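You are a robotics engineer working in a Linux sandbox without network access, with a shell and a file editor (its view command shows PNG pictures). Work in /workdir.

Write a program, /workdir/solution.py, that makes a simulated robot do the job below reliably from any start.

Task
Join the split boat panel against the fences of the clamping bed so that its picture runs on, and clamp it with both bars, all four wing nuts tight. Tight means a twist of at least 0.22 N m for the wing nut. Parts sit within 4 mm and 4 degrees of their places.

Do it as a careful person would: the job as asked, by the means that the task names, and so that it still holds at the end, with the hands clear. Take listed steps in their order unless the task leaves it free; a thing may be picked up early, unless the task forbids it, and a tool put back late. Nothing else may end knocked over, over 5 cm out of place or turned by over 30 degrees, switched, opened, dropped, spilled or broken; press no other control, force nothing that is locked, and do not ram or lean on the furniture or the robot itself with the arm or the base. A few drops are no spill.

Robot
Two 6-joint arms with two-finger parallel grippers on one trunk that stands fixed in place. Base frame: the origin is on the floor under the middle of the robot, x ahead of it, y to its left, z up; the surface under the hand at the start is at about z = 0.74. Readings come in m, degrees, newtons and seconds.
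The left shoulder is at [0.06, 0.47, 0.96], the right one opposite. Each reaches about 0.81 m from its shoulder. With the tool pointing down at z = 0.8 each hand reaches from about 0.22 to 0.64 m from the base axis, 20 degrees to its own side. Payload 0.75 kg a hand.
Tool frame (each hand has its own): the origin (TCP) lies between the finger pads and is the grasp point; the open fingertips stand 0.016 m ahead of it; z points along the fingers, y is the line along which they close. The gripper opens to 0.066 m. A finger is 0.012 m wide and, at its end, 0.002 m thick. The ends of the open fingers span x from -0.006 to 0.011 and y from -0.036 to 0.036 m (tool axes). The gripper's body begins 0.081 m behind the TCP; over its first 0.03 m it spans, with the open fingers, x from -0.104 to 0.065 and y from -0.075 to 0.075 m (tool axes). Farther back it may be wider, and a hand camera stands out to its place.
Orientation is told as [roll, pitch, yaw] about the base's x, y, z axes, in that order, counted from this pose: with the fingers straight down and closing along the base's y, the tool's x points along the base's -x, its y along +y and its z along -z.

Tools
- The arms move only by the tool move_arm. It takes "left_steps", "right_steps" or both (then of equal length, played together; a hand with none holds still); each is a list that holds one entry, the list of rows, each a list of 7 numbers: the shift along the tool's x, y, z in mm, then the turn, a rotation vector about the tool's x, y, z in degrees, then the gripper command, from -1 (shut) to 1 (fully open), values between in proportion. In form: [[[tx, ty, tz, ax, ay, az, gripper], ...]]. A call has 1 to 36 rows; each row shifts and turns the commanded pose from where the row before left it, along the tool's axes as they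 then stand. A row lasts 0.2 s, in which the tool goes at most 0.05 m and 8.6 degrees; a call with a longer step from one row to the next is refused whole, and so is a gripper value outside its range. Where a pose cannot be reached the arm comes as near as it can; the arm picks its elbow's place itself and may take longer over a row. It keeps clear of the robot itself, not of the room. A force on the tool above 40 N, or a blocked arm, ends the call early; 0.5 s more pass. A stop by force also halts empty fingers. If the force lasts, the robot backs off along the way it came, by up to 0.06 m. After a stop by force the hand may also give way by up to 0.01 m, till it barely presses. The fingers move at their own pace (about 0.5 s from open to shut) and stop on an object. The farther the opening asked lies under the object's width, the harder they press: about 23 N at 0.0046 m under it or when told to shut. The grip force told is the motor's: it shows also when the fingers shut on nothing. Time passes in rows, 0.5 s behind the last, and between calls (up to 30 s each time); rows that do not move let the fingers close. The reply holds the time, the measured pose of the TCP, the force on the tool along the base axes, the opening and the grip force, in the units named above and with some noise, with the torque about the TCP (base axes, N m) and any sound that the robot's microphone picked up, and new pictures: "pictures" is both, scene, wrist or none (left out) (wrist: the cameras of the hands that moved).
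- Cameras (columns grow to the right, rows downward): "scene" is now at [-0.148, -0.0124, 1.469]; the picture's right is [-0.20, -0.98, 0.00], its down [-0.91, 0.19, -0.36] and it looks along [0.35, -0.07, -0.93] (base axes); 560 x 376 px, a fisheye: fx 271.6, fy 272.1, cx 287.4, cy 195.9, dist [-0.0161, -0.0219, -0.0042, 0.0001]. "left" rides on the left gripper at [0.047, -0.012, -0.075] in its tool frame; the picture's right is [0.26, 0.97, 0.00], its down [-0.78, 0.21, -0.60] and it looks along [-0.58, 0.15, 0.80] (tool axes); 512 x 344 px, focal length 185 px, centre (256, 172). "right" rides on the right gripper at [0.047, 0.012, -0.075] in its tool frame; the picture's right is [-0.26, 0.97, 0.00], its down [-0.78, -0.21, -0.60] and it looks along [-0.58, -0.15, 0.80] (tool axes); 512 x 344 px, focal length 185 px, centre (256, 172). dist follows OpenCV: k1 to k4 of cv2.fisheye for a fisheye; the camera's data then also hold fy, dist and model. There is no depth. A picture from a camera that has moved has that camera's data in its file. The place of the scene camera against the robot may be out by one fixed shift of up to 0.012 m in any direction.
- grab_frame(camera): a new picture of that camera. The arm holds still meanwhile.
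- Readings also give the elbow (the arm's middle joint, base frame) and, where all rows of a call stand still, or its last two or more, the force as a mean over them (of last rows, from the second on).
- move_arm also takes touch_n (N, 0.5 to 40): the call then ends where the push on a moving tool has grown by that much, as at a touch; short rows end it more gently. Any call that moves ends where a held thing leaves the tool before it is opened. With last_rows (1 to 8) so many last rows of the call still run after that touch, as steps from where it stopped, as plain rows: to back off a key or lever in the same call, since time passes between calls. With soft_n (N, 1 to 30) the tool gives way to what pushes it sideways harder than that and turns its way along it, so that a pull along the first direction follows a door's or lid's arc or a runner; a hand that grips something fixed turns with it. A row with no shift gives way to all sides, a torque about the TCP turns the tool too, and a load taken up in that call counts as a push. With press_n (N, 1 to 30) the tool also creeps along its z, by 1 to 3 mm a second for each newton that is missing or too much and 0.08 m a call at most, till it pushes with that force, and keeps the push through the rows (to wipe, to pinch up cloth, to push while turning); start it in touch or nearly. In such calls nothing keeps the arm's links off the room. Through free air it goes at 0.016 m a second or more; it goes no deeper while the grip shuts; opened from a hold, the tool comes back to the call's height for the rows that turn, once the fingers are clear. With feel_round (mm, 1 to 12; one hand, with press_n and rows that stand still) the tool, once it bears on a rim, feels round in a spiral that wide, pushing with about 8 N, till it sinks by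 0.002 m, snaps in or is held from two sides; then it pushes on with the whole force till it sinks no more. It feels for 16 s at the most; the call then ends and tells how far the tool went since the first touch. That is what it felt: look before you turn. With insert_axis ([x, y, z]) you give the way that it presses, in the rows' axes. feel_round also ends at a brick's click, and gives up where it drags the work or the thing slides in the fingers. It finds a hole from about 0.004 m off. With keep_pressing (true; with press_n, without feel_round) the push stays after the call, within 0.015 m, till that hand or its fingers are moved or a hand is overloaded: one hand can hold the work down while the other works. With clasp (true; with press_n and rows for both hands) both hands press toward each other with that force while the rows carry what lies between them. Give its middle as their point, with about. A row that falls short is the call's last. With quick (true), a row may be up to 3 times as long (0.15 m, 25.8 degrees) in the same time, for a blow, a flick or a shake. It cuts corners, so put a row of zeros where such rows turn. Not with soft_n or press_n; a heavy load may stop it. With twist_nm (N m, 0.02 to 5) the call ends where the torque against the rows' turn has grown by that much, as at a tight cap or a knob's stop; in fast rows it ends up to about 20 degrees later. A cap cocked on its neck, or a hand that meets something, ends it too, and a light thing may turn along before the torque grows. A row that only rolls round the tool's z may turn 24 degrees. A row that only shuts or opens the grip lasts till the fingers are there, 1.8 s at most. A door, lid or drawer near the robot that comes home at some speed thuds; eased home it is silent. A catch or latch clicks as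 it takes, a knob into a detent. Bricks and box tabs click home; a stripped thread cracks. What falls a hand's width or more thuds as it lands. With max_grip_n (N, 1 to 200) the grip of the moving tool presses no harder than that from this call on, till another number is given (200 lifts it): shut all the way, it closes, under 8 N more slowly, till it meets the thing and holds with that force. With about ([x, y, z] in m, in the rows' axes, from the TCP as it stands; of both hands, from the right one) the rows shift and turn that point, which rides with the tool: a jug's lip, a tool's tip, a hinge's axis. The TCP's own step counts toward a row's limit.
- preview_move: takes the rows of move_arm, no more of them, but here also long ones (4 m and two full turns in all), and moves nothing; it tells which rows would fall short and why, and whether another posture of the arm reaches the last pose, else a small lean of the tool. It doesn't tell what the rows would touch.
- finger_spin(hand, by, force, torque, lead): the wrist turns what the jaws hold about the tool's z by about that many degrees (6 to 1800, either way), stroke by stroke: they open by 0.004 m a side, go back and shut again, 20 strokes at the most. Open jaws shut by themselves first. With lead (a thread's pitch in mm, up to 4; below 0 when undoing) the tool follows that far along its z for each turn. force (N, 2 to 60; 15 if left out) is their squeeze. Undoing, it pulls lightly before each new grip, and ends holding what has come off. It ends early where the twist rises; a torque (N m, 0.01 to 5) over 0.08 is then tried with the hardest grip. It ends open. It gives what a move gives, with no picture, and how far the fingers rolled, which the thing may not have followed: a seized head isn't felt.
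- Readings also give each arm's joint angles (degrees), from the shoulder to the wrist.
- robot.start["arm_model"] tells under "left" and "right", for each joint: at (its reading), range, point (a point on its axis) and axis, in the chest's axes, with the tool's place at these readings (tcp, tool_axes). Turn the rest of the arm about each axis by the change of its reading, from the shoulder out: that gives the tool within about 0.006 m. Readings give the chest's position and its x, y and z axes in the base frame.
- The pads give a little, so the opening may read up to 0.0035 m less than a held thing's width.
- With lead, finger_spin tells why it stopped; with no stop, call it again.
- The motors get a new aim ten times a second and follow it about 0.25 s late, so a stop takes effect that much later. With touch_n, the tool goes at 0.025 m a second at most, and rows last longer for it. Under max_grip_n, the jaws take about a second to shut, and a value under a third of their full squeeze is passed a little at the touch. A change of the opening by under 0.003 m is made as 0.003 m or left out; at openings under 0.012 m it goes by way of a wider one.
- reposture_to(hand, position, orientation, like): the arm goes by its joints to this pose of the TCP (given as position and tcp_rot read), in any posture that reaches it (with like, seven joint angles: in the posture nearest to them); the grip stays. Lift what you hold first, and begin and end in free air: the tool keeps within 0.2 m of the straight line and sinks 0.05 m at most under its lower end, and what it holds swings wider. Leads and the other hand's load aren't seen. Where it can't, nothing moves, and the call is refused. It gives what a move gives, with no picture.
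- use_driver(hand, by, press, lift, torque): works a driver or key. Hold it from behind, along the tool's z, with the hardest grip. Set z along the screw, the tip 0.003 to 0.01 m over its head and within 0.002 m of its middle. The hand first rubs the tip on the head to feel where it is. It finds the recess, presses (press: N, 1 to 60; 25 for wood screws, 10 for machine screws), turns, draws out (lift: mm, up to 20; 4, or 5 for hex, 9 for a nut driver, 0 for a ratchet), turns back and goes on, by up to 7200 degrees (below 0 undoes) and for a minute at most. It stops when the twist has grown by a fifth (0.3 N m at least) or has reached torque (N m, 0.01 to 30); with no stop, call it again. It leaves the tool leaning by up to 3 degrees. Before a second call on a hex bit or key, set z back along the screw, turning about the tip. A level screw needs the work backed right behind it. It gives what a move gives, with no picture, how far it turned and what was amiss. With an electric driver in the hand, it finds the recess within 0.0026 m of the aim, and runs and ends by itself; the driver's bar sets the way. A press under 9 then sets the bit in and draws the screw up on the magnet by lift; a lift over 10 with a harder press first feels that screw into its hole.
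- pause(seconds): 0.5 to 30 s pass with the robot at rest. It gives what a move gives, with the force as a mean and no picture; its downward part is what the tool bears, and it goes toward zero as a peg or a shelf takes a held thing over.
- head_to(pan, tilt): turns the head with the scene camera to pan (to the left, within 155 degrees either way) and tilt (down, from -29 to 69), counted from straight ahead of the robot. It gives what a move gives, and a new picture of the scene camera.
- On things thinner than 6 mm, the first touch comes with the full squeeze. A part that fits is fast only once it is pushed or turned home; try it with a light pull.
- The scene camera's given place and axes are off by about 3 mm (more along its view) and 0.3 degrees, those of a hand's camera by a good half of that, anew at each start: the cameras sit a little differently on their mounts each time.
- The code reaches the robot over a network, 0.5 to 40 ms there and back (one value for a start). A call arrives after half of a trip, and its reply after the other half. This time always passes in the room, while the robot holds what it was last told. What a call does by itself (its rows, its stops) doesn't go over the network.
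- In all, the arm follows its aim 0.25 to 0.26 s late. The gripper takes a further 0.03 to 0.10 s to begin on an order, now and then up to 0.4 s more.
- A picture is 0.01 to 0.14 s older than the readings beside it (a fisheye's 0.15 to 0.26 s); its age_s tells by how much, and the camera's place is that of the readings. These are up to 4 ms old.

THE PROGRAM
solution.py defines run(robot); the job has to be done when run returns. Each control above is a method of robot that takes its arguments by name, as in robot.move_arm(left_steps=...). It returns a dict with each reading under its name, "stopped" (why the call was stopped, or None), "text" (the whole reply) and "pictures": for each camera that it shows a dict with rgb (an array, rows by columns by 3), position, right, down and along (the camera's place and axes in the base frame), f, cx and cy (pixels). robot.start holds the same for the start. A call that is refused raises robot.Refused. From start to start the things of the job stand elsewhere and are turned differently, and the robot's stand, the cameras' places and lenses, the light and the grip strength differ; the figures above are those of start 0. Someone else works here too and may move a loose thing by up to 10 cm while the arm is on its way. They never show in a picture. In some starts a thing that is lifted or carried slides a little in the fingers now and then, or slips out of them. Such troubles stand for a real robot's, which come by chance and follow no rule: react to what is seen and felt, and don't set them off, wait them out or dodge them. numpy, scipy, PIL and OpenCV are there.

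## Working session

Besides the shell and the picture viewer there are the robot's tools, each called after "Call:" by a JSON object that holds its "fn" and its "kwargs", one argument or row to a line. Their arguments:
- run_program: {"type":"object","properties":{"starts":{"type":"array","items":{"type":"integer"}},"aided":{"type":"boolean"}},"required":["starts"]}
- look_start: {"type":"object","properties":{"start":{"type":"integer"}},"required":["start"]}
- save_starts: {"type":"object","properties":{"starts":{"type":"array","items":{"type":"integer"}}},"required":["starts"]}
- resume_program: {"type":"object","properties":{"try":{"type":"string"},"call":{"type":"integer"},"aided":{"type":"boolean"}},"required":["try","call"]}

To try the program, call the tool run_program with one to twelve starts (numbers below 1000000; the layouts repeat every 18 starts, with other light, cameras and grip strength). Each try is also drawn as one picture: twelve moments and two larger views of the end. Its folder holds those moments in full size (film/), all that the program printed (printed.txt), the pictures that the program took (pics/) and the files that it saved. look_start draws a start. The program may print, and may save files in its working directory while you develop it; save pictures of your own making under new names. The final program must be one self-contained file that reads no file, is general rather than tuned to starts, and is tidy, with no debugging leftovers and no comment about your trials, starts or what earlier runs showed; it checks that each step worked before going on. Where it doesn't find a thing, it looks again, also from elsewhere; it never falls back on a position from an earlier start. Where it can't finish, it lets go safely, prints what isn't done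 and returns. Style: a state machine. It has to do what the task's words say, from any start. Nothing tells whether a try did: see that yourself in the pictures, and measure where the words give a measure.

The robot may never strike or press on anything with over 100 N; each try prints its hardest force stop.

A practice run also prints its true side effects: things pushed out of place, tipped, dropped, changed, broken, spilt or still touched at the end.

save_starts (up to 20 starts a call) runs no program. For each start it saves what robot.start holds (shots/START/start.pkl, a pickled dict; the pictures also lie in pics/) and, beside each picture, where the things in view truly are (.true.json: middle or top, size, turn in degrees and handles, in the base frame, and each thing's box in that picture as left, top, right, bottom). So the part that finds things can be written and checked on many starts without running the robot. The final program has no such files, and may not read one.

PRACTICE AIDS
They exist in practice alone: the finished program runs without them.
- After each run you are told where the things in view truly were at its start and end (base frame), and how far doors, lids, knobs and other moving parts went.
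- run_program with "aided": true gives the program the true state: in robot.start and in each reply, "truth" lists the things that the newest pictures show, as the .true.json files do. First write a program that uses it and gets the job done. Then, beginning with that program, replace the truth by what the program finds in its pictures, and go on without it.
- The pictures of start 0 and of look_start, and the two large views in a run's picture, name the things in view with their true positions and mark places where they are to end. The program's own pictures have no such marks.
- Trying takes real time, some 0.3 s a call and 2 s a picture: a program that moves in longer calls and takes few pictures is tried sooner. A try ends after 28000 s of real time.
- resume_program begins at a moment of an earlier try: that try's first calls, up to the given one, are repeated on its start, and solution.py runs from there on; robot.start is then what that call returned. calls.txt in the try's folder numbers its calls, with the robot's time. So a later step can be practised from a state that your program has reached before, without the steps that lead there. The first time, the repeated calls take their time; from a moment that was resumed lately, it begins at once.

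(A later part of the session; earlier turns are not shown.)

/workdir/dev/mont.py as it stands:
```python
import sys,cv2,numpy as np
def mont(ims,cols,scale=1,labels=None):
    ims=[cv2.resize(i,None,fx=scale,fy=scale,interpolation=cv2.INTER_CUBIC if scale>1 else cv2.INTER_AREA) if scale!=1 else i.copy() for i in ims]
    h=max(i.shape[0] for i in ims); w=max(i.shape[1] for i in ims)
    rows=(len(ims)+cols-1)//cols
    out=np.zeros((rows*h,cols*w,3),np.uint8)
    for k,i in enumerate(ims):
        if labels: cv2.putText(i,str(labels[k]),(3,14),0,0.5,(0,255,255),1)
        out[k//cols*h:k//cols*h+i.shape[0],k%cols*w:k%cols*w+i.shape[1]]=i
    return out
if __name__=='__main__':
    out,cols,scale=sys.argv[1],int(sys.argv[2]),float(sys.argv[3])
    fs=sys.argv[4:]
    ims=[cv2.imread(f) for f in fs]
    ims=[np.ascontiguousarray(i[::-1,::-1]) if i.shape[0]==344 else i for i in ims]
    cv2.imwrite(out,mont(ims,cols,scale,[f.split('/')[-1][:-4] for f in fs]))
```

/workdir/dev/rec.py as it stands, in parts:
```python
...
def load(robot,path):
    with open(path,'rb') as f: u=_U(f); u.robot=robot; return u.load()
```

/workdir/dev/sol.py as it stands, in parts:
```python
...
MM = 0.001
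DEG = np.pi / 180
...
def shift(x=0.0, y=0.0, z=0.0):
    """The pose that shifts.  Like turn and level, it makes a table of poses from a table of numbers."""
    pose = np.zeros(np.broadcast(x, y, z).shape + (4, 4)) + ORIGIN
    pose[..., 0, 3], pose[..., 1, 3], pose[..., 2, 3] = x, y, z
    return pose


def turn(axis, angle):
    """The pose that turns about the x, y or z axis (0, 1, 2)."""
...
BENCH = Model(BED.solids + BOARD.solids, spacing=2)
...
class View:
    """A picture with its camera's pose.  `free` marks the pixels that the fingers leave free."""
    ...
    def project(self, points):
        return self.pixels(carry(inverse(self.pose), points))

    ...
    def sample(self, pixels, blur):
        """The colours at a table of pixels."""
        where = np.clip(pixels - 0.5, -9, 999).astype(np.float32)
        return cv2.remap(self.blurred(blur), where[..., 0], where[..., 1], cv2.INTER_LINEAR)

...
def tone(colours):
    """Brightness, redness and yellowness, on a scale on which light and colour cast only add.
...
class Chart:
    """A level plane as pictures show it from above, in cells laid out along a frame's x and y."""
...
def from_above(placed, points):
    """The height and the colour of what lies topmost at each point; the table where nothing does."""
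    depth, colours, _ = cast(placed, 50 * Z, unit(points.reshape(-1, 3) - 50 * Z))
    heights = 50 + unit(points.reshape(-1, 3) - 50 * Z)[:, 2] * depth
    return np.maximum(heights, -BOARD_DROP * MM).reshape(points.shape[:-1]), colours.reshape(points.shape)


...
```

Call:
{"fn": "run_program", "kwargs": {
  "starts": [0,1,3,4,5,6,8,9,11,13,14,17]
}}

```text
start 0: the program ran to its end; ended at 7 s after 3 calls; force stops 0; side effects: none; picture: runs/017_start0/film.png
truly, at the start (base frame, m): sun piece middle [0.474, -0.245, 0.762], turned 92.0 degrees; red sail piece middle [0.478, 0.266, 0.762], turned -90.0 degrees; white sail piece middle [0.478, -0.15, 0.762], turned -90.0 degrees; sprig piece middle [0.478, 0.352, 0.762], turned -90.0 degrees; clamping bar middle [0.318, 0.215, 0.762], turned -90.0 degrees; clamping bar middle [0.318, -0.105, 0.762], turned -90.0 degrees; wing nut middle [0.594, 0.426, 0.761], turned 48.0 degrees; wing nut middle [0.493, -0.329, 0.761], turned -166.0 degrees; wing nut middle [0.425, 0.469, 0.749], turned -86.0 degrees; wing nut middle [0.421, -0.339, 0.761], turned 8.0 degrees; clamp work board middle [0.443, 0.055, 0.749], turned -90.0 degrees; clamping bed middle [0.473, 0.055, 0.786], turned -90.0 degrees; blue work t-shirt middle [0.482, 0.602, 0.784], its own corners (two of the hem, then the upper outer ends) [[0.576, 0.61, 0.744], [0.472, 0.583, 0.742], [0.563, 0.731, 0.752], [0.551, 0.543, 0.741]], the middle of its top edge [0.372, 0.634, 0.744], 12% lying open; clamp leaflet middle [0.736, 0.15, 0.873], turned -91.0 degrees
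truly, at the end (base frame, m): sun piece middle [0.474, -0.245, 0.762], turned 92.0 degrees; red sail piece middle [0.478, 0.266, 0.762], turned -90.0 degrees; white sail piece middle [0.478, -0.15, 0.762], turned -90.0 degrees; sprig piece middle [0.478, 0.352, 0.762], turned -90.0 degrees; clamping bar middle [0.318, 0.215, 0.762], turned -90.0 degrees; clamping bar middle [0.318, -0.105, 0.762], turned -90.0 degrees; wing nut middle [0.594, 0.426, 0.761], turned 48.0 degrees; wing nut middle [0.493, -0.329, 0.761], turned -166.0 degrees; wing nut middle [0.425, 0.469, 0.749], turned -86.0 degrees; wing nut middle [0.421, -0.339, 0.761], turned 8.0 degrees; blue work t-shirt middle [0.482, 0.602, 0.784], its own corners (two of the hem, then the upper outer ends) [[0.576, 0.61, 0.744], [0.472, 0.583, 0.742], [0.563, 0.731, 0.752], [0.551, 0.543, 0.741]], the middle of its top edge [0.372, 0.634, 0.744], 12% lying open

start 1: the program ran to its end; ended at 7 s after 3 calls; force stops 0; side effects: none; picture: runs/017_start1/film.png
truly, at the start (base frame, m): sun piece middle [0.478, -0.283, 0.762], turned -90.0 degrees; red sail piece middle [0.491, 0.189, 0.762], turned -88.0 degrees; white sail piece middle [0.478, -0.2, 0.762], turned -90.0 degrees; sprig piece middle [0.478, 0.302, 0.762], turned -90.0 degrees; clamping bar middle [0.318, 0.165, 0.762], turned -90.0 degrees; clamping bar middle [0.31, -0.134, 0.762], turned 83.0 degrees; wing nut middle [0.543, 0.39, 0.761], turned -70.0 degrees; wing nut middle [0.457, 0.386, 0.761], turned 77.0 degrees; wing nut middle [0.336, -0.33, 0.761], turned -153.0 degrees; clamping bed middle [0.473, 0.005, 0.786], turned -90.0 degrees; clamp work board middle [0.443, 0.005, 0.749], turned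 -90.0 degrees; blue work t-shirt middle [0.482, 0.552, 0.784], its own corners (two of the hem, then the upper outer ends) [[0.576, 0.56, 0.744], [0.472, 0.533, 0.742], [0.563, 0.681, 0.752], [0.551, 0.493, 0.741]], the middle of its top edge [0.372, 0.584, 0.744], 12% lying open
truly, at the end (base frame, m): sun piece middle [0.478, -0.283, 0.762], turned -90.0 degrees; red sail piece middle [0.491, 0.189, 0.762], turned -88.0 degrees; white sail piece middle [0.478, -0.2, 0.762], turned -90.0 degrees; sprig piece middle [0.478, 0.302, 0.762], turned -90.0 degrees; clamping bar middle [0.318, 0.165, 0.762], turned -90.0 degrees; clamping bar middle [0.31, -0.134, 0.762], turned 83.0 degrees; wing nut middle [0.543, 0.39, 0.761], turned -70.0 degrees; wing nut middle [0.498, -0.376, 0.761], turned 169.0 degrees; wing nut middle [0.457, 0.386, 0.761], turned 77.0 degrees; wing nut middle [0.336, -0.33, 0.761], turned -153.0 degrees; blue work t-shirt middle [0.482, 0.552, 0.784], its own corners (two of the hem, then the upper outer ends) [[0.576, 0.56, 0.744], [0.472, 0.533, 0.742], [0.563, 0.681, 0.752], [0.551, 0.493, 0.741]], the middle of its top edge [0.372, 0.584, 0.744], 12% lying open

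start 3: the program ran to its end; ended at 7 s after 3 calls; force stops 0; side effects: none; picture: runs/017_start3/film.png
truly, at the start (base frame, m): sun piece middle [0.528, -0.334, 0.762], turned -90.0 degrees; red sail piece middle [0.518, 0.179, 0.762], turned -84.0 degrees; white sail piece middle [0.528, -0.25, 0.762], turned -90.0 degrees; sprig piece middle [0.528, 0.252, 0.762], turned -90.0 degrees; clamping bar middle [0.314, 0.164, 0.753], turned -89.0 degrees; clamping bar middle [0.368, -0.205, 0.762], turned -90.0 degrees; wing nut middle [0.527, 0.318, 0.761], turned 57.0 degrees; wing nut middle [0.583, -0.398, 0.761], turned -63.0 degrees; wing nut middle [0.455, 0.339, 0.761], turned -100.0 degrees; wing nut middle [0.391, -0.437, 0.761], turned 23.0 degrees; clamp work board middle [0.493, -0.045, 0.749], turned -90.0 degrees; clamping bed middle [0.523, -0.045, 0.786], turned -90.0 degrees
truly, at the end (base frame, m): sun piece middle [0.528, -0.334, 0.762], turned -90.0 degrees; red sail piece middle [0.518, 0.179, 0.762], turned -84.0 degrees; white sail piece middle [0.528, -0.25, 0.762], turned -90.0 degrees; sprig piece middle [0.528, 0.252, 0.762], turned -90.0 degrees; clamping bar middle [0.314, 0.164, 0.753], turned -89.0 degrees; clamping bar middle [0.368, -0.205, 0.762], turned -90.0 degrees; wing nut middle [0.527, 0.318, 0.761], turned 57.0 degrees; wing nut middle [0.583, -0.398, 0.761], turned -63.0 degrees; wing nut middle [0.455, 0.339, 0.761], turned -100.0 degrees; wing nut middle [0.391, -0.437, 0.761], turned 23.0 degrees; blue work t-shirt middle [0.532, 0.502, 0.784], its own corners (two of the hem, then the upper outer ends) [[0.626, 0.51, 0.744], [0.522, 0.483, 0.742], [0.613, 0.631, 0.752], [0.601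, 0.443, 0.741]], the middle of its top edge [0.422, 0.534, 0.744], 12% lying open

start 4: the program ran to its end; ended at 7 s after 3 calls; force stops 0; side effects: none; picture: runs/017_start4/film.png
truly, at the start (base frame, m): sun piece middle [0.407, -0.391, 0.762], turned -3.0 degrees; red sail piece middle [0.428, 0.166, 0.762], turned -90.0 degrees; white sail piece middle [0.428, -0.25, 0.762], turned -90.0 degrees; sprig piece middle [0.428, 0.252, 0.762], turned -90.0 degrees; clamping bar middle [0.238, 0.171, 0.761], turned 108.0 degrees; clamping bar middle [0.268, -0.205, 0.762], turned -90.0 degrees; wing nut middle [0.483, 0.321, 0.761], turned 44.0 degrees; wing nut middle [0.504, -0.391, 0.761], turned 51.0 degrees; wing nut middle [0.297, 0.364, 0.75], turned -39.0 degrees; wing nut middle [0.329, -0.463, 0.747], turned -20.0 degrees; clamping bed middle [0.423, -0.045, 0.786], turned -90.0 degrees; clamp work board middle [0.393, -0.045, 0.749], turned -90.0 degrees; clamp leaflet middle [0.686, 0.038, 0.873], turned -83.0 degrees
truly, at the end (base frame, m): sun piece middle [0.407, -0.391, 0.762], turned -3.0 degrees; red sail piece middle [0.428, 0.166, 0.762], turned -90.0 degrees; white sail piece middle [0.428, -0.25, 0.762], turned -90.0 degrees; sprig piece middle [0.428, 0.252, 0.762], turned -90.0 degrees; clamping bar middle [0.238, 0.171, 0.761], turned 108.0 degrees; clamping bar middle [0.268, -0.205, 0.762], turned -90.0 degrees; wing nut middle [0.483, 0.321, 0.761], turned 44.0 degrees; wing nut middle [0.504, -0.391, 0.761], turned 51.0 degrees; wing nut middle [0.297, 0.364, 0.75], turned -39.0 degrees; wing nut middle [0.329, -0.463, 0.747], turned -20.0 degrees; blue work t-shirt middle [0.432, 0.502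, 0.784], its own corners (two of the hem, then the upper outer ends) [[0.526, 0.51, 0.744], [0.422, 0.483, 0.742], [0.513, 0.631, 0.752], [0.501, 0.443, 0.741]], the middle of its top edge [0.322, 0.534, 0.744], 12% lying open

start 5: the program ran to its end; ended at 7 s after 3 calls; force stops 0; side effects: none; picture: runs/017_start5/film.png
truly, at the start (base frame, m): sun piece middle [0.528, -0.433, 0.762], turned -90.0 degrees; red sail piece middle [0.528, 0.066, 0.762], turned -90.0 degrees; white sail piece middle [0.528, -0.35, 0.762], turned -90.0 degrees; sprig piece middle [0.528, 0.152, 0.762], turned -90.0 degrees; clamping bar middle [0.368, 0.015, 0.762], turned -90.0 degrees; clamping bar middle [0.368, -0.305, 0.762], turned -90.0 degrees; wing nut middle [0.591, 0.239, 0.761], turned -5.0 degrees; wing nut middle [0.63, -0.538, 0.761], turned 28.0 degrees; wing nut middle [0.393, 0.198, 0.761], turned 129.0 degrees; wing nut middle [0.441, -0.506, 0.761], turned -177.0 degrees; clamp work board middle [0.494, -0.145, 0.749], turned -90.0 degrees; clamping bed middle [0.523, -0.145, 0.786], turned -90.0 degrees; blue work t-shirt middle [0.532, 0.403, 0.784], its own corners (two of the hem, then the upper outer ends) [[0.626, 0.411, 0.744], [0.521, 0.384, 0.742], [0.613, 0.531, 0.752], [0.601, 0.343, 0.741]], the middle of its top edge [0.422, 0.434, 0.744], 12% lying open
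truly, at the end (base frame, m): sun piece middle [0.528, -0.433, 0.762], turned -90.0 degrees; red sail piece middle [0.528, 0.066, 0.762], turned -90.0 degrees; white sail piece middle [0.528, -0.35, 0.762], turned -90.0 degrees; sprig piece middle [0.528, 0.152, 0.762], turned -90.0 degrees; clamping bar middle [0.368, 0.015, 0.762], turned -90.0 degrees; clamping bar middle [0.368, -0.305, 0.762], turned -90.0 degrees; wing nut middle [0.591, 0.239, 0.761], turned -5.0 degrees; wing nut middle [0.63, -0.538, 0.761], turned 28.0 degrees; wing nut middle [0.393, 0.198, 0.761], turned 129.0 degrees; wing nut middle [0.441, -0.506, 0.761], turned -177.0 degrees; blue work t-shirt middle [0.532, 0.403, 0.784], its own corners (two of the hem, then the upper outer ends) [[0.626, 0.411, 0.744], [0.521, 0.384, 0.742], [0.613, 0.531, 0.752], [0.601, 0.343, 0.741]], the middle of its top edge [0.422, 0.434, 0.744], 12% lying open; folded work t-shirt middle [0.512, 0.746, 0.769], turned -89.0 degrees; folded work t-shirt middle [0.529, 0.751, 0.749], turned -91.0 degrees

start 6: the program ran to its end; ended at 7 s after 3 calls; force stops 0; side effects: none; picture: runs/017_start6/film.png
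truly, at the start (base frame, m): sun piece middle [0.528, -0.334, 0.762], turned -90.0 degrees; red sail piece middle [0.497, 0.172, 0.762], turned -99.0 degrees; white sail piece middle [0.528, -0.25, 0.762], turned -90.0 degrees; sprig piece middle [0.528, 0.252, 0.762], turned -90.0 degrees; clamping bar middle [0.333, 0.159, 0.76], turned 104.0 degrees; clamping bar middle [0.368, -0.205, 0.762], turned -90.0 degrees; wing nut middle [0.571, 0.379, 0.748], turned 111.0 degrees; wing nut middle [0.531, -0.44, 0.761], turned -123.0 degrees; wing nut middle [0.468, 0.364, 0.75], turned -12.0 degrees; wing nut middle [0.43, -0.452, 0.75], turned -157.0 degrees; clamp work board middle [0.493, -0.045, 0.749], turned -90.0 degrees; clamping bed middle [0.523, -0.045, 0.786], turned -90.0 degrees
truly, at the end (base frame, m): sun piece middle [0.528, -0.334, 0.762], turned -90.0 degrees; red sail piece middle [0.497, 0.172, 0.762], turned -99.0 degrees; white sail piece middle [0.528, -0.25, 0.762], turned -90.0 degrees; sprig piece middle [0.528, 0.252, 0.762], turned -90.0 degrees; clamping bar middle [0.333, 0.159, 0.76], turned 104.0 degrees; clamping bar middle [0.368, -0.205, 0.762], turned -90.0 degrees; wing nut middle [0.571, 0.379, 0.748], turned 111.0 degrees; wing nut middle [0.531, -0.44, 0.761], turned -123.0 degrees; wing nut middle [0.468, 0.364, 0.75], turned -12.0 degrees; wing nut middle [0.43, -0.452, 0.75], turned -157.0 degrees; blue work t-shirt middle [0.532, 0.502, 0.784], its own corners (two of the hem, then the upper outer ends) [[0.626, 0.51, 0.744], [0.522, 0.483, 0.742], [0.613, 0.631, 0.752], [0.601, 0.443, 0.741]], the middle of its top edge [0.422, 0.534, 0.744], 12% lying open

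start 8: the program ran to its end; ended at 7 s after 3 calls; force stops 0; side effects: none; picture: runs/017_start8/film.png
truly, at the start (base frame, m): sun piece middle [0.632, -0.458, 0.758], turned 97.0 degrees; red sail piece middle [0.528, 0.166, 0.762], turned -90.0 degrees; white sail piece middle [0.528, -0.25, 0.762], turned -90.0 degrees; sprig piece middle [0.528, 0.252, 0.762], turned -90.0 degrees; clamping bar middle [0.354, 0.09, 0.762], turned -80.0 degrees; clamping bar middle [0.346, -0.248, 0.762], turned 95.0 degrees; wing nut middle [0.604, 0.317, 0.761], turned 150.0 degrees; wing nut middle [0.406, -0.361, 0.761], turned 30.0 degrees; clamp work board middle [0.493, -0.045, 0.749], turned -90.0 degrees; clamping bed middle [0.523, -0.045, 0.786], turned -90.0 degrees
truly, at the end (base frame, m): sun piece middle [0.632, -0.458, 0.758], turned 97.0 degrees; red sail piece middle [0.528, 0.166, 0.762], turned -90.0 degrees; white sail piece middle [0.528, -0.25, 0.762], turned -90.0 degrees; sprig piece middle [0.528, 0.252, 0.762], turned -90.0 degrees; clamping bar middle [0.354, 0.09, 0.762], turned -80.0 degrees; clamping bar middle [0.346, -0.248, 0.762], turned 95.0 degrees; wing nut middle [0.604, 0.317, 0.761], turned 150.0 degrees; wing nut middle [0.593, -0.386, 0.761], turned -178.0 degrees; wing nut middle [0.505, 0.323, 0.761], turned 167.0 degrees; wing nut middle [0.406, -0.361, 0.761], turned 30.0 degrees; blue work t-shirt middle [0.532, 0.502, 0.784], its own corners (two of the hem, then the upper outer ends) [[0.626, 0.51, 0.744], [0.522, 0.483, 0.742], [0.613, 0.631, 0.752], [0.601, 0.443, 0.741]], the middle of its top edge [0.422, 0.534, 0.744], 12% lying open

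start 9: the program ran to its end; ended at 6 s after 3 calls; force stops 0; side effects: none; picture: runs/017_start9/film.png
truly, at the start (base frame, m): sun piece middle [0.628, -0.384, 0.762], turned -90.0 degrees; red sail piece middle [0.628, 0.116, 0.762], turned -90.0 degrees; white sail piece middle [0.628, -0.3, 0.762], turned -90.0 degrees; sprig piece middle [0.688, 0.23, 0.762], turned -84.0 degrees; clamping bar middle [0.458, 0.042, 0.762], turned 78.0 degrees; clamping bar middle [0.468, -0.255, 0.762], turned -90.0 degrees; wing nut middle [0.619, -0.452, 0.761], turned 36.0 degrees; clamp work board middle [0.593, -0.095, 0.749], turned -90.0 degrees; clamping bed middle [0.623, -0.095, 0.786], turned -90.0 degrees; folded work t-shirt middle [0.613, 0.796, 0.769], turned -89.0 degrees; folded work t-shirt middle [0.63, 0.801, 0.749], turned -91.0 degrees
truly, at the end (base frame, m): sun piece middle [0.628, -0.384, 0.762], turned -90.0 degrees; red sail piece middle [0.628, 0.116, 0.762], turned -90.0 degrees; white sail piece middle [0.628, -0.3, 0.762], turned -90.0 degrees; sprig piece middle [0.688, 0.23, 0.762], turned -84.0 degrees; clamping bar middle [0.458, 0.042, 0.762], turned 78.0 degrees; clamping bar middle [0.468, -0.255, 0.762], turned -90.0 degrees; wing nut middle [0.619, -0.452, 0.761], turned 36.0 degrees; wing nut middle [0.488, -0.459, 0.761], turned -105.0 degrees; blue work t-shirt middle [0.632, 0.452, 0.784], its own corners (two of the hem, then the upper outer ends) [[0.726, 0.46, 0.744], [0.622, 0.433, 0.742], [0.713, 0.581, 0.752], [0.701, 0.393, 0.741]], the middle of its top edge [0.522, 0.484, 0.744], 12% lying open

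start 11: the program ran to its end; ended at 7 s after 3 calls; force stops 0; side effects: none; picture: runs/017_start11/film.png
truly, at the start (base frame, m): sun piece middle [0.578, -0.283, 0.762], turned -90.0 degrees; red sail piece middle [0.596, 0.201, 0.762], turned 88.0 degrees; white sail piece middle [0.569, -0.204, 0.762], turned 85.0 degrees; sprig piece middle [0.578, 0.302, 0.762], turned -90.0 degrees; clamping bar middle [0.397, 0.14, 0.762], turned -90.0 degrees; clamping bar middle [0.418, -0.155, 0.762], turned -90.0 degrees; wing nut middle [0.613, 0.389, 0.761], turned 138.0 degrees; wing nut middle [0.542, 0.381, 0.761], turned 115.0 degrees; wing nut middle [0.548, -0.364, 0.761], turned -38.0 degrees; clamp work board middle [0.543, 0.005, 0.749], turned -90.0 degrees; clamping bed middle [0.573, 0.005, 0.786], turned -90.0 degrees
truly, at the end (base frame, m): sun piece middle [0.578, -0.283, 0.762], turned -90.0 degrees; red sail piece middle [0.596, 0.201, 0.762], turned 88.0 degrees; white sail piece middle [0.569, -0.204, 0.762], turned 85.0 degrees; sprig piece middle [0.578, 0.302, 0.762], turned -90.0 degrees; clamping bar middle [0.397, 0.14, 0.762], turned -90.0 degrees; clamping bar middle [0.418, -0.155, 0.762], turned -90.0 degrees; wing nut middle [0.613, 0.389, 0.761], turned 138.0 degrees; wing nut middle [0.622, -0.35, 0.761], turned -37.0 degrees; wing nut middle [0.542, 0.381, 0.761], turned 115.0 degrees; wing nut middle [0.548, -0.364, 0.761], turned -38.0 degrees; blue work t-shirt middle [0.582, 0.552, 0.784], its own corners (two of the hem, then the upper outer ends) [[0.676, 0.56, 0.744], [0.572, 0.533, 0.742], [0.663, 0.681, 0.752], [0.651, 0.493, 0.741]], the middle of its top edge [0.472, 0.584, 0.744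], 12% lying open

start 13: the program ran to its end; ended at 7 s after 3 calls; force stops 0; side effects: none; picture: runs/017_start13/film.png
truly, at the start (base frame, m): sun piece middle [0.528, -0.433, 0.762], turned -90.0 degrees; red sail piece middle [0.493, 0.075, 0.762], turned 82.0 degrees; white sail piece middle [0.528, -0.35, 0.762], turned -90.0 degrees; sprig piece middle [0.528, 0.152, 0.762], turned -90.0 degrees; clamping bar middle [0.368, 0.015, 0.762], turned -90.0 degrees; clamping bar middle [0.368, -0.305, 0.762], turned -90.0 degrees; wing nut middle [0.617, 0.224, 0.761], turned -106.0 degrees; wing nut middle [0.499, 0.219, 0.761], turned -108.0 degrees; wing nut middle [0.445, -0.558, 0.749], turned -85.0 degrees; clamp work board middle [0.493, -0.145, 0.749], turned -90.0 degrees; clamping bed middle [0.523, -0.145, 0.786], turned -90.0 degrees; blue work t-shirt middle [0.532, 0.402, 0.784], its own corners (two of the hem, then the upper outer ends) [[0.626, 0.41, 0.744], [0.522, 0.383, 0.742], [0.613, 0.531, 0.752], [0.601, 0.343, 0.741]], the middle of its top edge [0.422, 0.434, 0.744], 12% lying open
truly, at the end (base frame, m): sun piece middle [0.528, -0.433, 0.762], turned -90.0 degrees; red sail piece middle [0.493, 0.075, 0.762], turned 82.0 degrees; white sail piece middle [0.528, -0.35, 0.762], turned -90.0 degrees; sprig piece middle [0.528, 0.152, 0.762], turned -90.0 degrees; clamping bar middle [0.368, 0.015, 0.762], turned -90.0 degrees; clamping bar middle [0.368, -0.305, 0.762], turned -90.0 degrees; wing nut middle [0.617, 0.224, 0.761], turned -106.0 degrees; wing nut middle [0.626, -0.551, 0.754], turned 164.0 degrees; wing nut middle [0.499, 0.219, 0.761], turned -108.0 degrees; wing nut middle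 [0.445, -0.558, 0.749], turned -85.0 degrees; blue work t-shirt middle [0.532, 0.402, 0.784], its own corners (two of the hem, then the upper outer ends) [[0.626, 0.41, 0.744], [0.522, 0.383, 0.742], [0.613, 0.531, 0.752], [0.601, 0.343, 0.741]], the middle of its top edge [0.422, 0.434, 0.744], 12% lying open; folded work t-shirt middle [0.513, 0.746, 0.769], turned -89.0 degrees; folded work t-shirt middle [0.53, 0.751, 0.749], turned -91.0 degrees

start 14: the program ran to its end; ended at 7 s after 3 calls; force stops 0; side effects: none; picture: runs/017_start14/film.png
truly, at the start (base frame, m): sun piece middle [0.528, -0.333, 0.762], turned -90.0 degrees; red sail piece middle [0.537, 0.146, 0.762], turned -91.0 degrees; white sail piece middle [0.528, -0.25, 0.762], turned -90.0 degrees; sprig piece middle [0.535, 0.222, 0.762], turned 93.0 degrees; clamping bar middle [0.314, 0.175, 0.753], turned 90.0 degrees; clamping bar middle [0.339, -0.253, 0.761], turned 76.0 degrees; wing nut middle [0.531, 0.338, 0.761], turned 101.0 degrees; wing nut middle [0.514, -0.437, 0.761], turned 21.0 degrees; wing nut middle [0.415, 0.347, 0.761], turned -48.0 degrees; wing nut middle [0.463, -0.41, 0.764], turned -90.0 degrees; clamp work board middle [0.493, -0.045, 0.749], turned -90.0 degrees; clamping bed middle [0.523, -0.045, 0.786], turned -90.0 degrees; blue work t-shirt middle [0.532, 0.502, 0.784], its own corners (two of the hem, then the upper outer ends) [[0.626, 0.51, 0.744], [0.522, 0.483, 0.742], [0.613, 0.631, 0.752], [0.601, 0.443, 0.741]], the middle of its top edge [0.422, 0.534, 0.744], 12% lying open; clamp leaflet middle [0.799, -0.091, 0.873], turned -82.0 degrees
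truly, at the end (base frame, m): sun piece middle [0.528, -0.333, 0.762], turned -90.0 degrees; red sail piece middle [0.537, 0.146, 0.762], turned -91.0 degrees; white sail piece middle [0.528, -0.25, 0.762], turned -90.0 degrees; sprig piece middle [0.535, 0.222, 0.762], turned 93.0 degrees; clamping bar middle [0.314, 0.175, 0.753], turned 90.0 degrees; clamping bar middle [0.339, -0.253, 0.761], turned 76.0 degrees; wing nut middle [0.531, 0.338, 0.761], turned 101.0 degrees; wing nut middle [0.514, -0.437, 0.761], turned 21.0 degrees; wing nut middle [0.415, 0.347, 0.761], turned -48.0 degrees; wing nut middle [0.463, -0.41, 0.764], turned -90.0 degrees; blue work t-shirt middle [0.532, 0.502, 0.784], its own corners (two of the hem, then the upper outer ends) [[0.626, 0.51, 0.744], [0.522, 0.483, 0.742], [0.613, 0.631, 0.752], [0.601, 0.443, 0.741]], the middle of its top edge [0.422, 0.534, 0.744], 12% lying open

start 17: the program ran to its end; ended at 7 s after 3 calls; force stops 0; side effects: none; picture: runs/017_start17/film.png
truly, at the start (base frame, m): sun piece middle [0.528, -0.433, 0.762], turned -90.0 degrees; red sail piece middle [0.541, 0.066, 0.762], turned 83.0 degrees; white sail piece middle [0.528, -0.35, 0.762], turned -90.0 degrees; sprig piece middle [0.528, 0.152, 0.762], turned -90.0 degrees; clamping bar middle [0.327, 0.041, 0.758], turned 98.0 degrees; clamping bar middle [0.368, -0.305, 0.762], turned -90.0 degrees; wing nut middle [0.615, 0.272, 0.748], turned 147.0 degrees; wing nut middle [0.407, 0.231, 0.761], turned 55.0 degrees; wing nut middle [0.489, -0.493, 0.761], turned -104.0 degrees; clamping bed middle [0.523, -0.145, 0.786], turned -90.0 degrees; clamp work board middle [0.494, -0.145, 0.749], turned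 -90.0 degrees
truly, at the end (base frame, m): sun piece middle [0.528, -0.433, 0.762], turned -90.0 degrees; red sail piece middle [0.541, 0.066, 0.762], turned 83.0 degrees; white sail piece middle [0.528, -0.35, 0.762], turned -90.0 degrees; sprig piece middle [0.528, 0.152, 0.762], turned -90.0 degrees; clamping bar middle [0.327, 0.041, 0.758], turned 98.0 degrees; clamping bar middle [0.368, -0.305, 0.762], turned -90.0 degrees; wing nut middle [0.615, 0.272, 0.748], turned 147.0 degrees; wing nut middle [0.623, -0.536, 0.761], turned 100.0 degrees; wing nut middle [0.407, 0.231, 0.761], turned 55.0 degrees; wing nut middle [0.489, -0.493, 0.761], turned -104.0 degrees; blue work t-shirt middle [0.532, 0.403, 0.784], its own corners (two of the hem, then the upper outer ends) [[0.626, 0.411, 0.744], [0.521, 0.384, 0.742], [0.613, 0.531, 0.752], [0.601, 0.343, 0.741]], the middle of its top edge [0.422, 0.434, 0.744], 12% lying open; folded work t-shirt middle [0.512, 0.746, 0.769], turned -89.0 degrees; folded work t-shirt middle [0.529, 0.751, 0.749], turned -91.0 degrees
```

```bash
cd /workdir/dev; cat > g1.py <<'E'
from dbg import *
BEDS={0:(.473,.055),2:(.473,.055),1:(.473,.005),4:(.423,-.045),7:(.523,.005),9:(.623,-.095),11:(.573,.005),12:(.473,-.095),15:(.473,-.145),16:(.523,-.095)}
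for s in (3,6,8,10,14): BEDS[s]=(.523,-.045)
for s in (5,13,17): BEDS[s]=(.523,-.145)
if __name__=='__main__':
  ims=[]
  for s in [0, 1, 3, 4, 5, 6, 8, 9, 11, 13, 14, 17]:
    st,log,_=pickle.load(open(f'/workdir/runs/017_start{s}/log.pkl','rb')); v=View(log[-1][3]['pictures']['scene'])
    bed=np.array(BEDS[s])
    t0=time.time(); c=Chart([v],shift(.55,0,.762),(.35,.6),.005)
    out=[]
    for W in ((1,0,0),(1,3,3),(1,5,0)):
      best=[]
      for yaw in np.arange(-30,31,3)*DEG:
        sp=np.stack(np.meshgrid(np.arange(-28,29)*.005,np.arange(-34,35)*.005,[0],indexing='ij'),-1)[:,:,0]
        T=np.float32(tone(cv2.GaussianBlur(from_above([(BENCH,turn(2,yaw))],sp)[1],(0,0),.8))*W)
        I=np.float32(c.tones*W)
        T=T-cv2.GaussianBlur(T,(0,0),6); I=I-cv2.GaussianBlur(I,(0,0),6)
        sc=cv2.matchTemplate(I,T,cv2.TM_CCOEFF_NORMED)
        best.append(sc)
      sc=np.array(best); k,i,j=np.unravel_index(sc.argmax(),sc.shape); p=c.points[i+28,j+34]; a=sc.max(); sc[:,max(0,i-8):i+8,max(0,j-8):j+8]=0
      out.append('%.2f %.2f %s %d |'%(a,sc.max(),np.round((p[:2]-bed)/MM),k*3-30))
    print(s,*out,round(time.time()-t0,1))
    ims.append(np.ascontiguousarray(v.sample(v.project(c.points),.5).astype(np.uint8)[::-1,::-1,::-1]))
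  cv2.imwrite('/workdir/v/a.png',mont(ims,3,1.7))
E
python3 g1.py
```

```text
0 0.52 0.30 [17.  0.] 0 | 0.48 0.30 [17.  0.] 0 | 0.53 0.39 [7. 0.] 0 | 0.5
1 0.64 0.32 [17.  5.] 0 | 0.51 0.29 [17.  5.] 0 | 0.52 0.35 [12.  5.] 0 | 0.5
3 0.52 0.35 [ 7. -5.] -3 | 0.47 0.30 [ 2. -5.] 0 | 0.53 0.36 [-8. -5.] 0 | 0.5
4 0.55 0.41 [7. 5.] 0 | 0.55 0.30 [7. 5.] 0 | 0.60 0.45 [-3.  5.] 0 | 0.5
5 0.45 0.32 [ 2. -5.] -3 | 0.43 0.31 [ 7. -5.] 0 | 0.46 0.38 [-13.  -5.] 0 | 0.5
6 0.51 0.36 [12.  5.] 3 | 0.47 0.30 [12.  5.] 0 | 0.51 0.34 [-3.  5.] 0 | 0.5
8 0.63 0.34 [17. -5.] 0 | 0.56 0.26 [12. -5.] 0 | 0.63 0.32 [ 2. -5.] 0 | 0.5
9 0.48 0.31 [27.  0.] 0 | 0.50 0.23 [27.  0.] 0 | 0.48 0.42 [7. 0.] 0 | 0.5
11 0.48 0.33 [27.  0.] 3 | 0.46 0.23 [32. -5.] 0 | 0.52 0.35 [ 7. -5.] 0 | 0.5
13 0.44 0.34 [12. -5.] -3 | 0.51 0.31 [17. -5.] 0 | 0.47 0.39 [17. -5.] 0 | 0.5
14 0.59 0.36 [12.  0.] 0 | 0.47 0.30 [7. 0.] 0 | 0.56 0.33 [-3.  0.] 0 | 0.5
17 0.51 0.37 [22.  0.] 0 | 0.44 0.29 [22.  0.] 0 | 0.51 0.35 [7. 0.] 0 | 0.5
```

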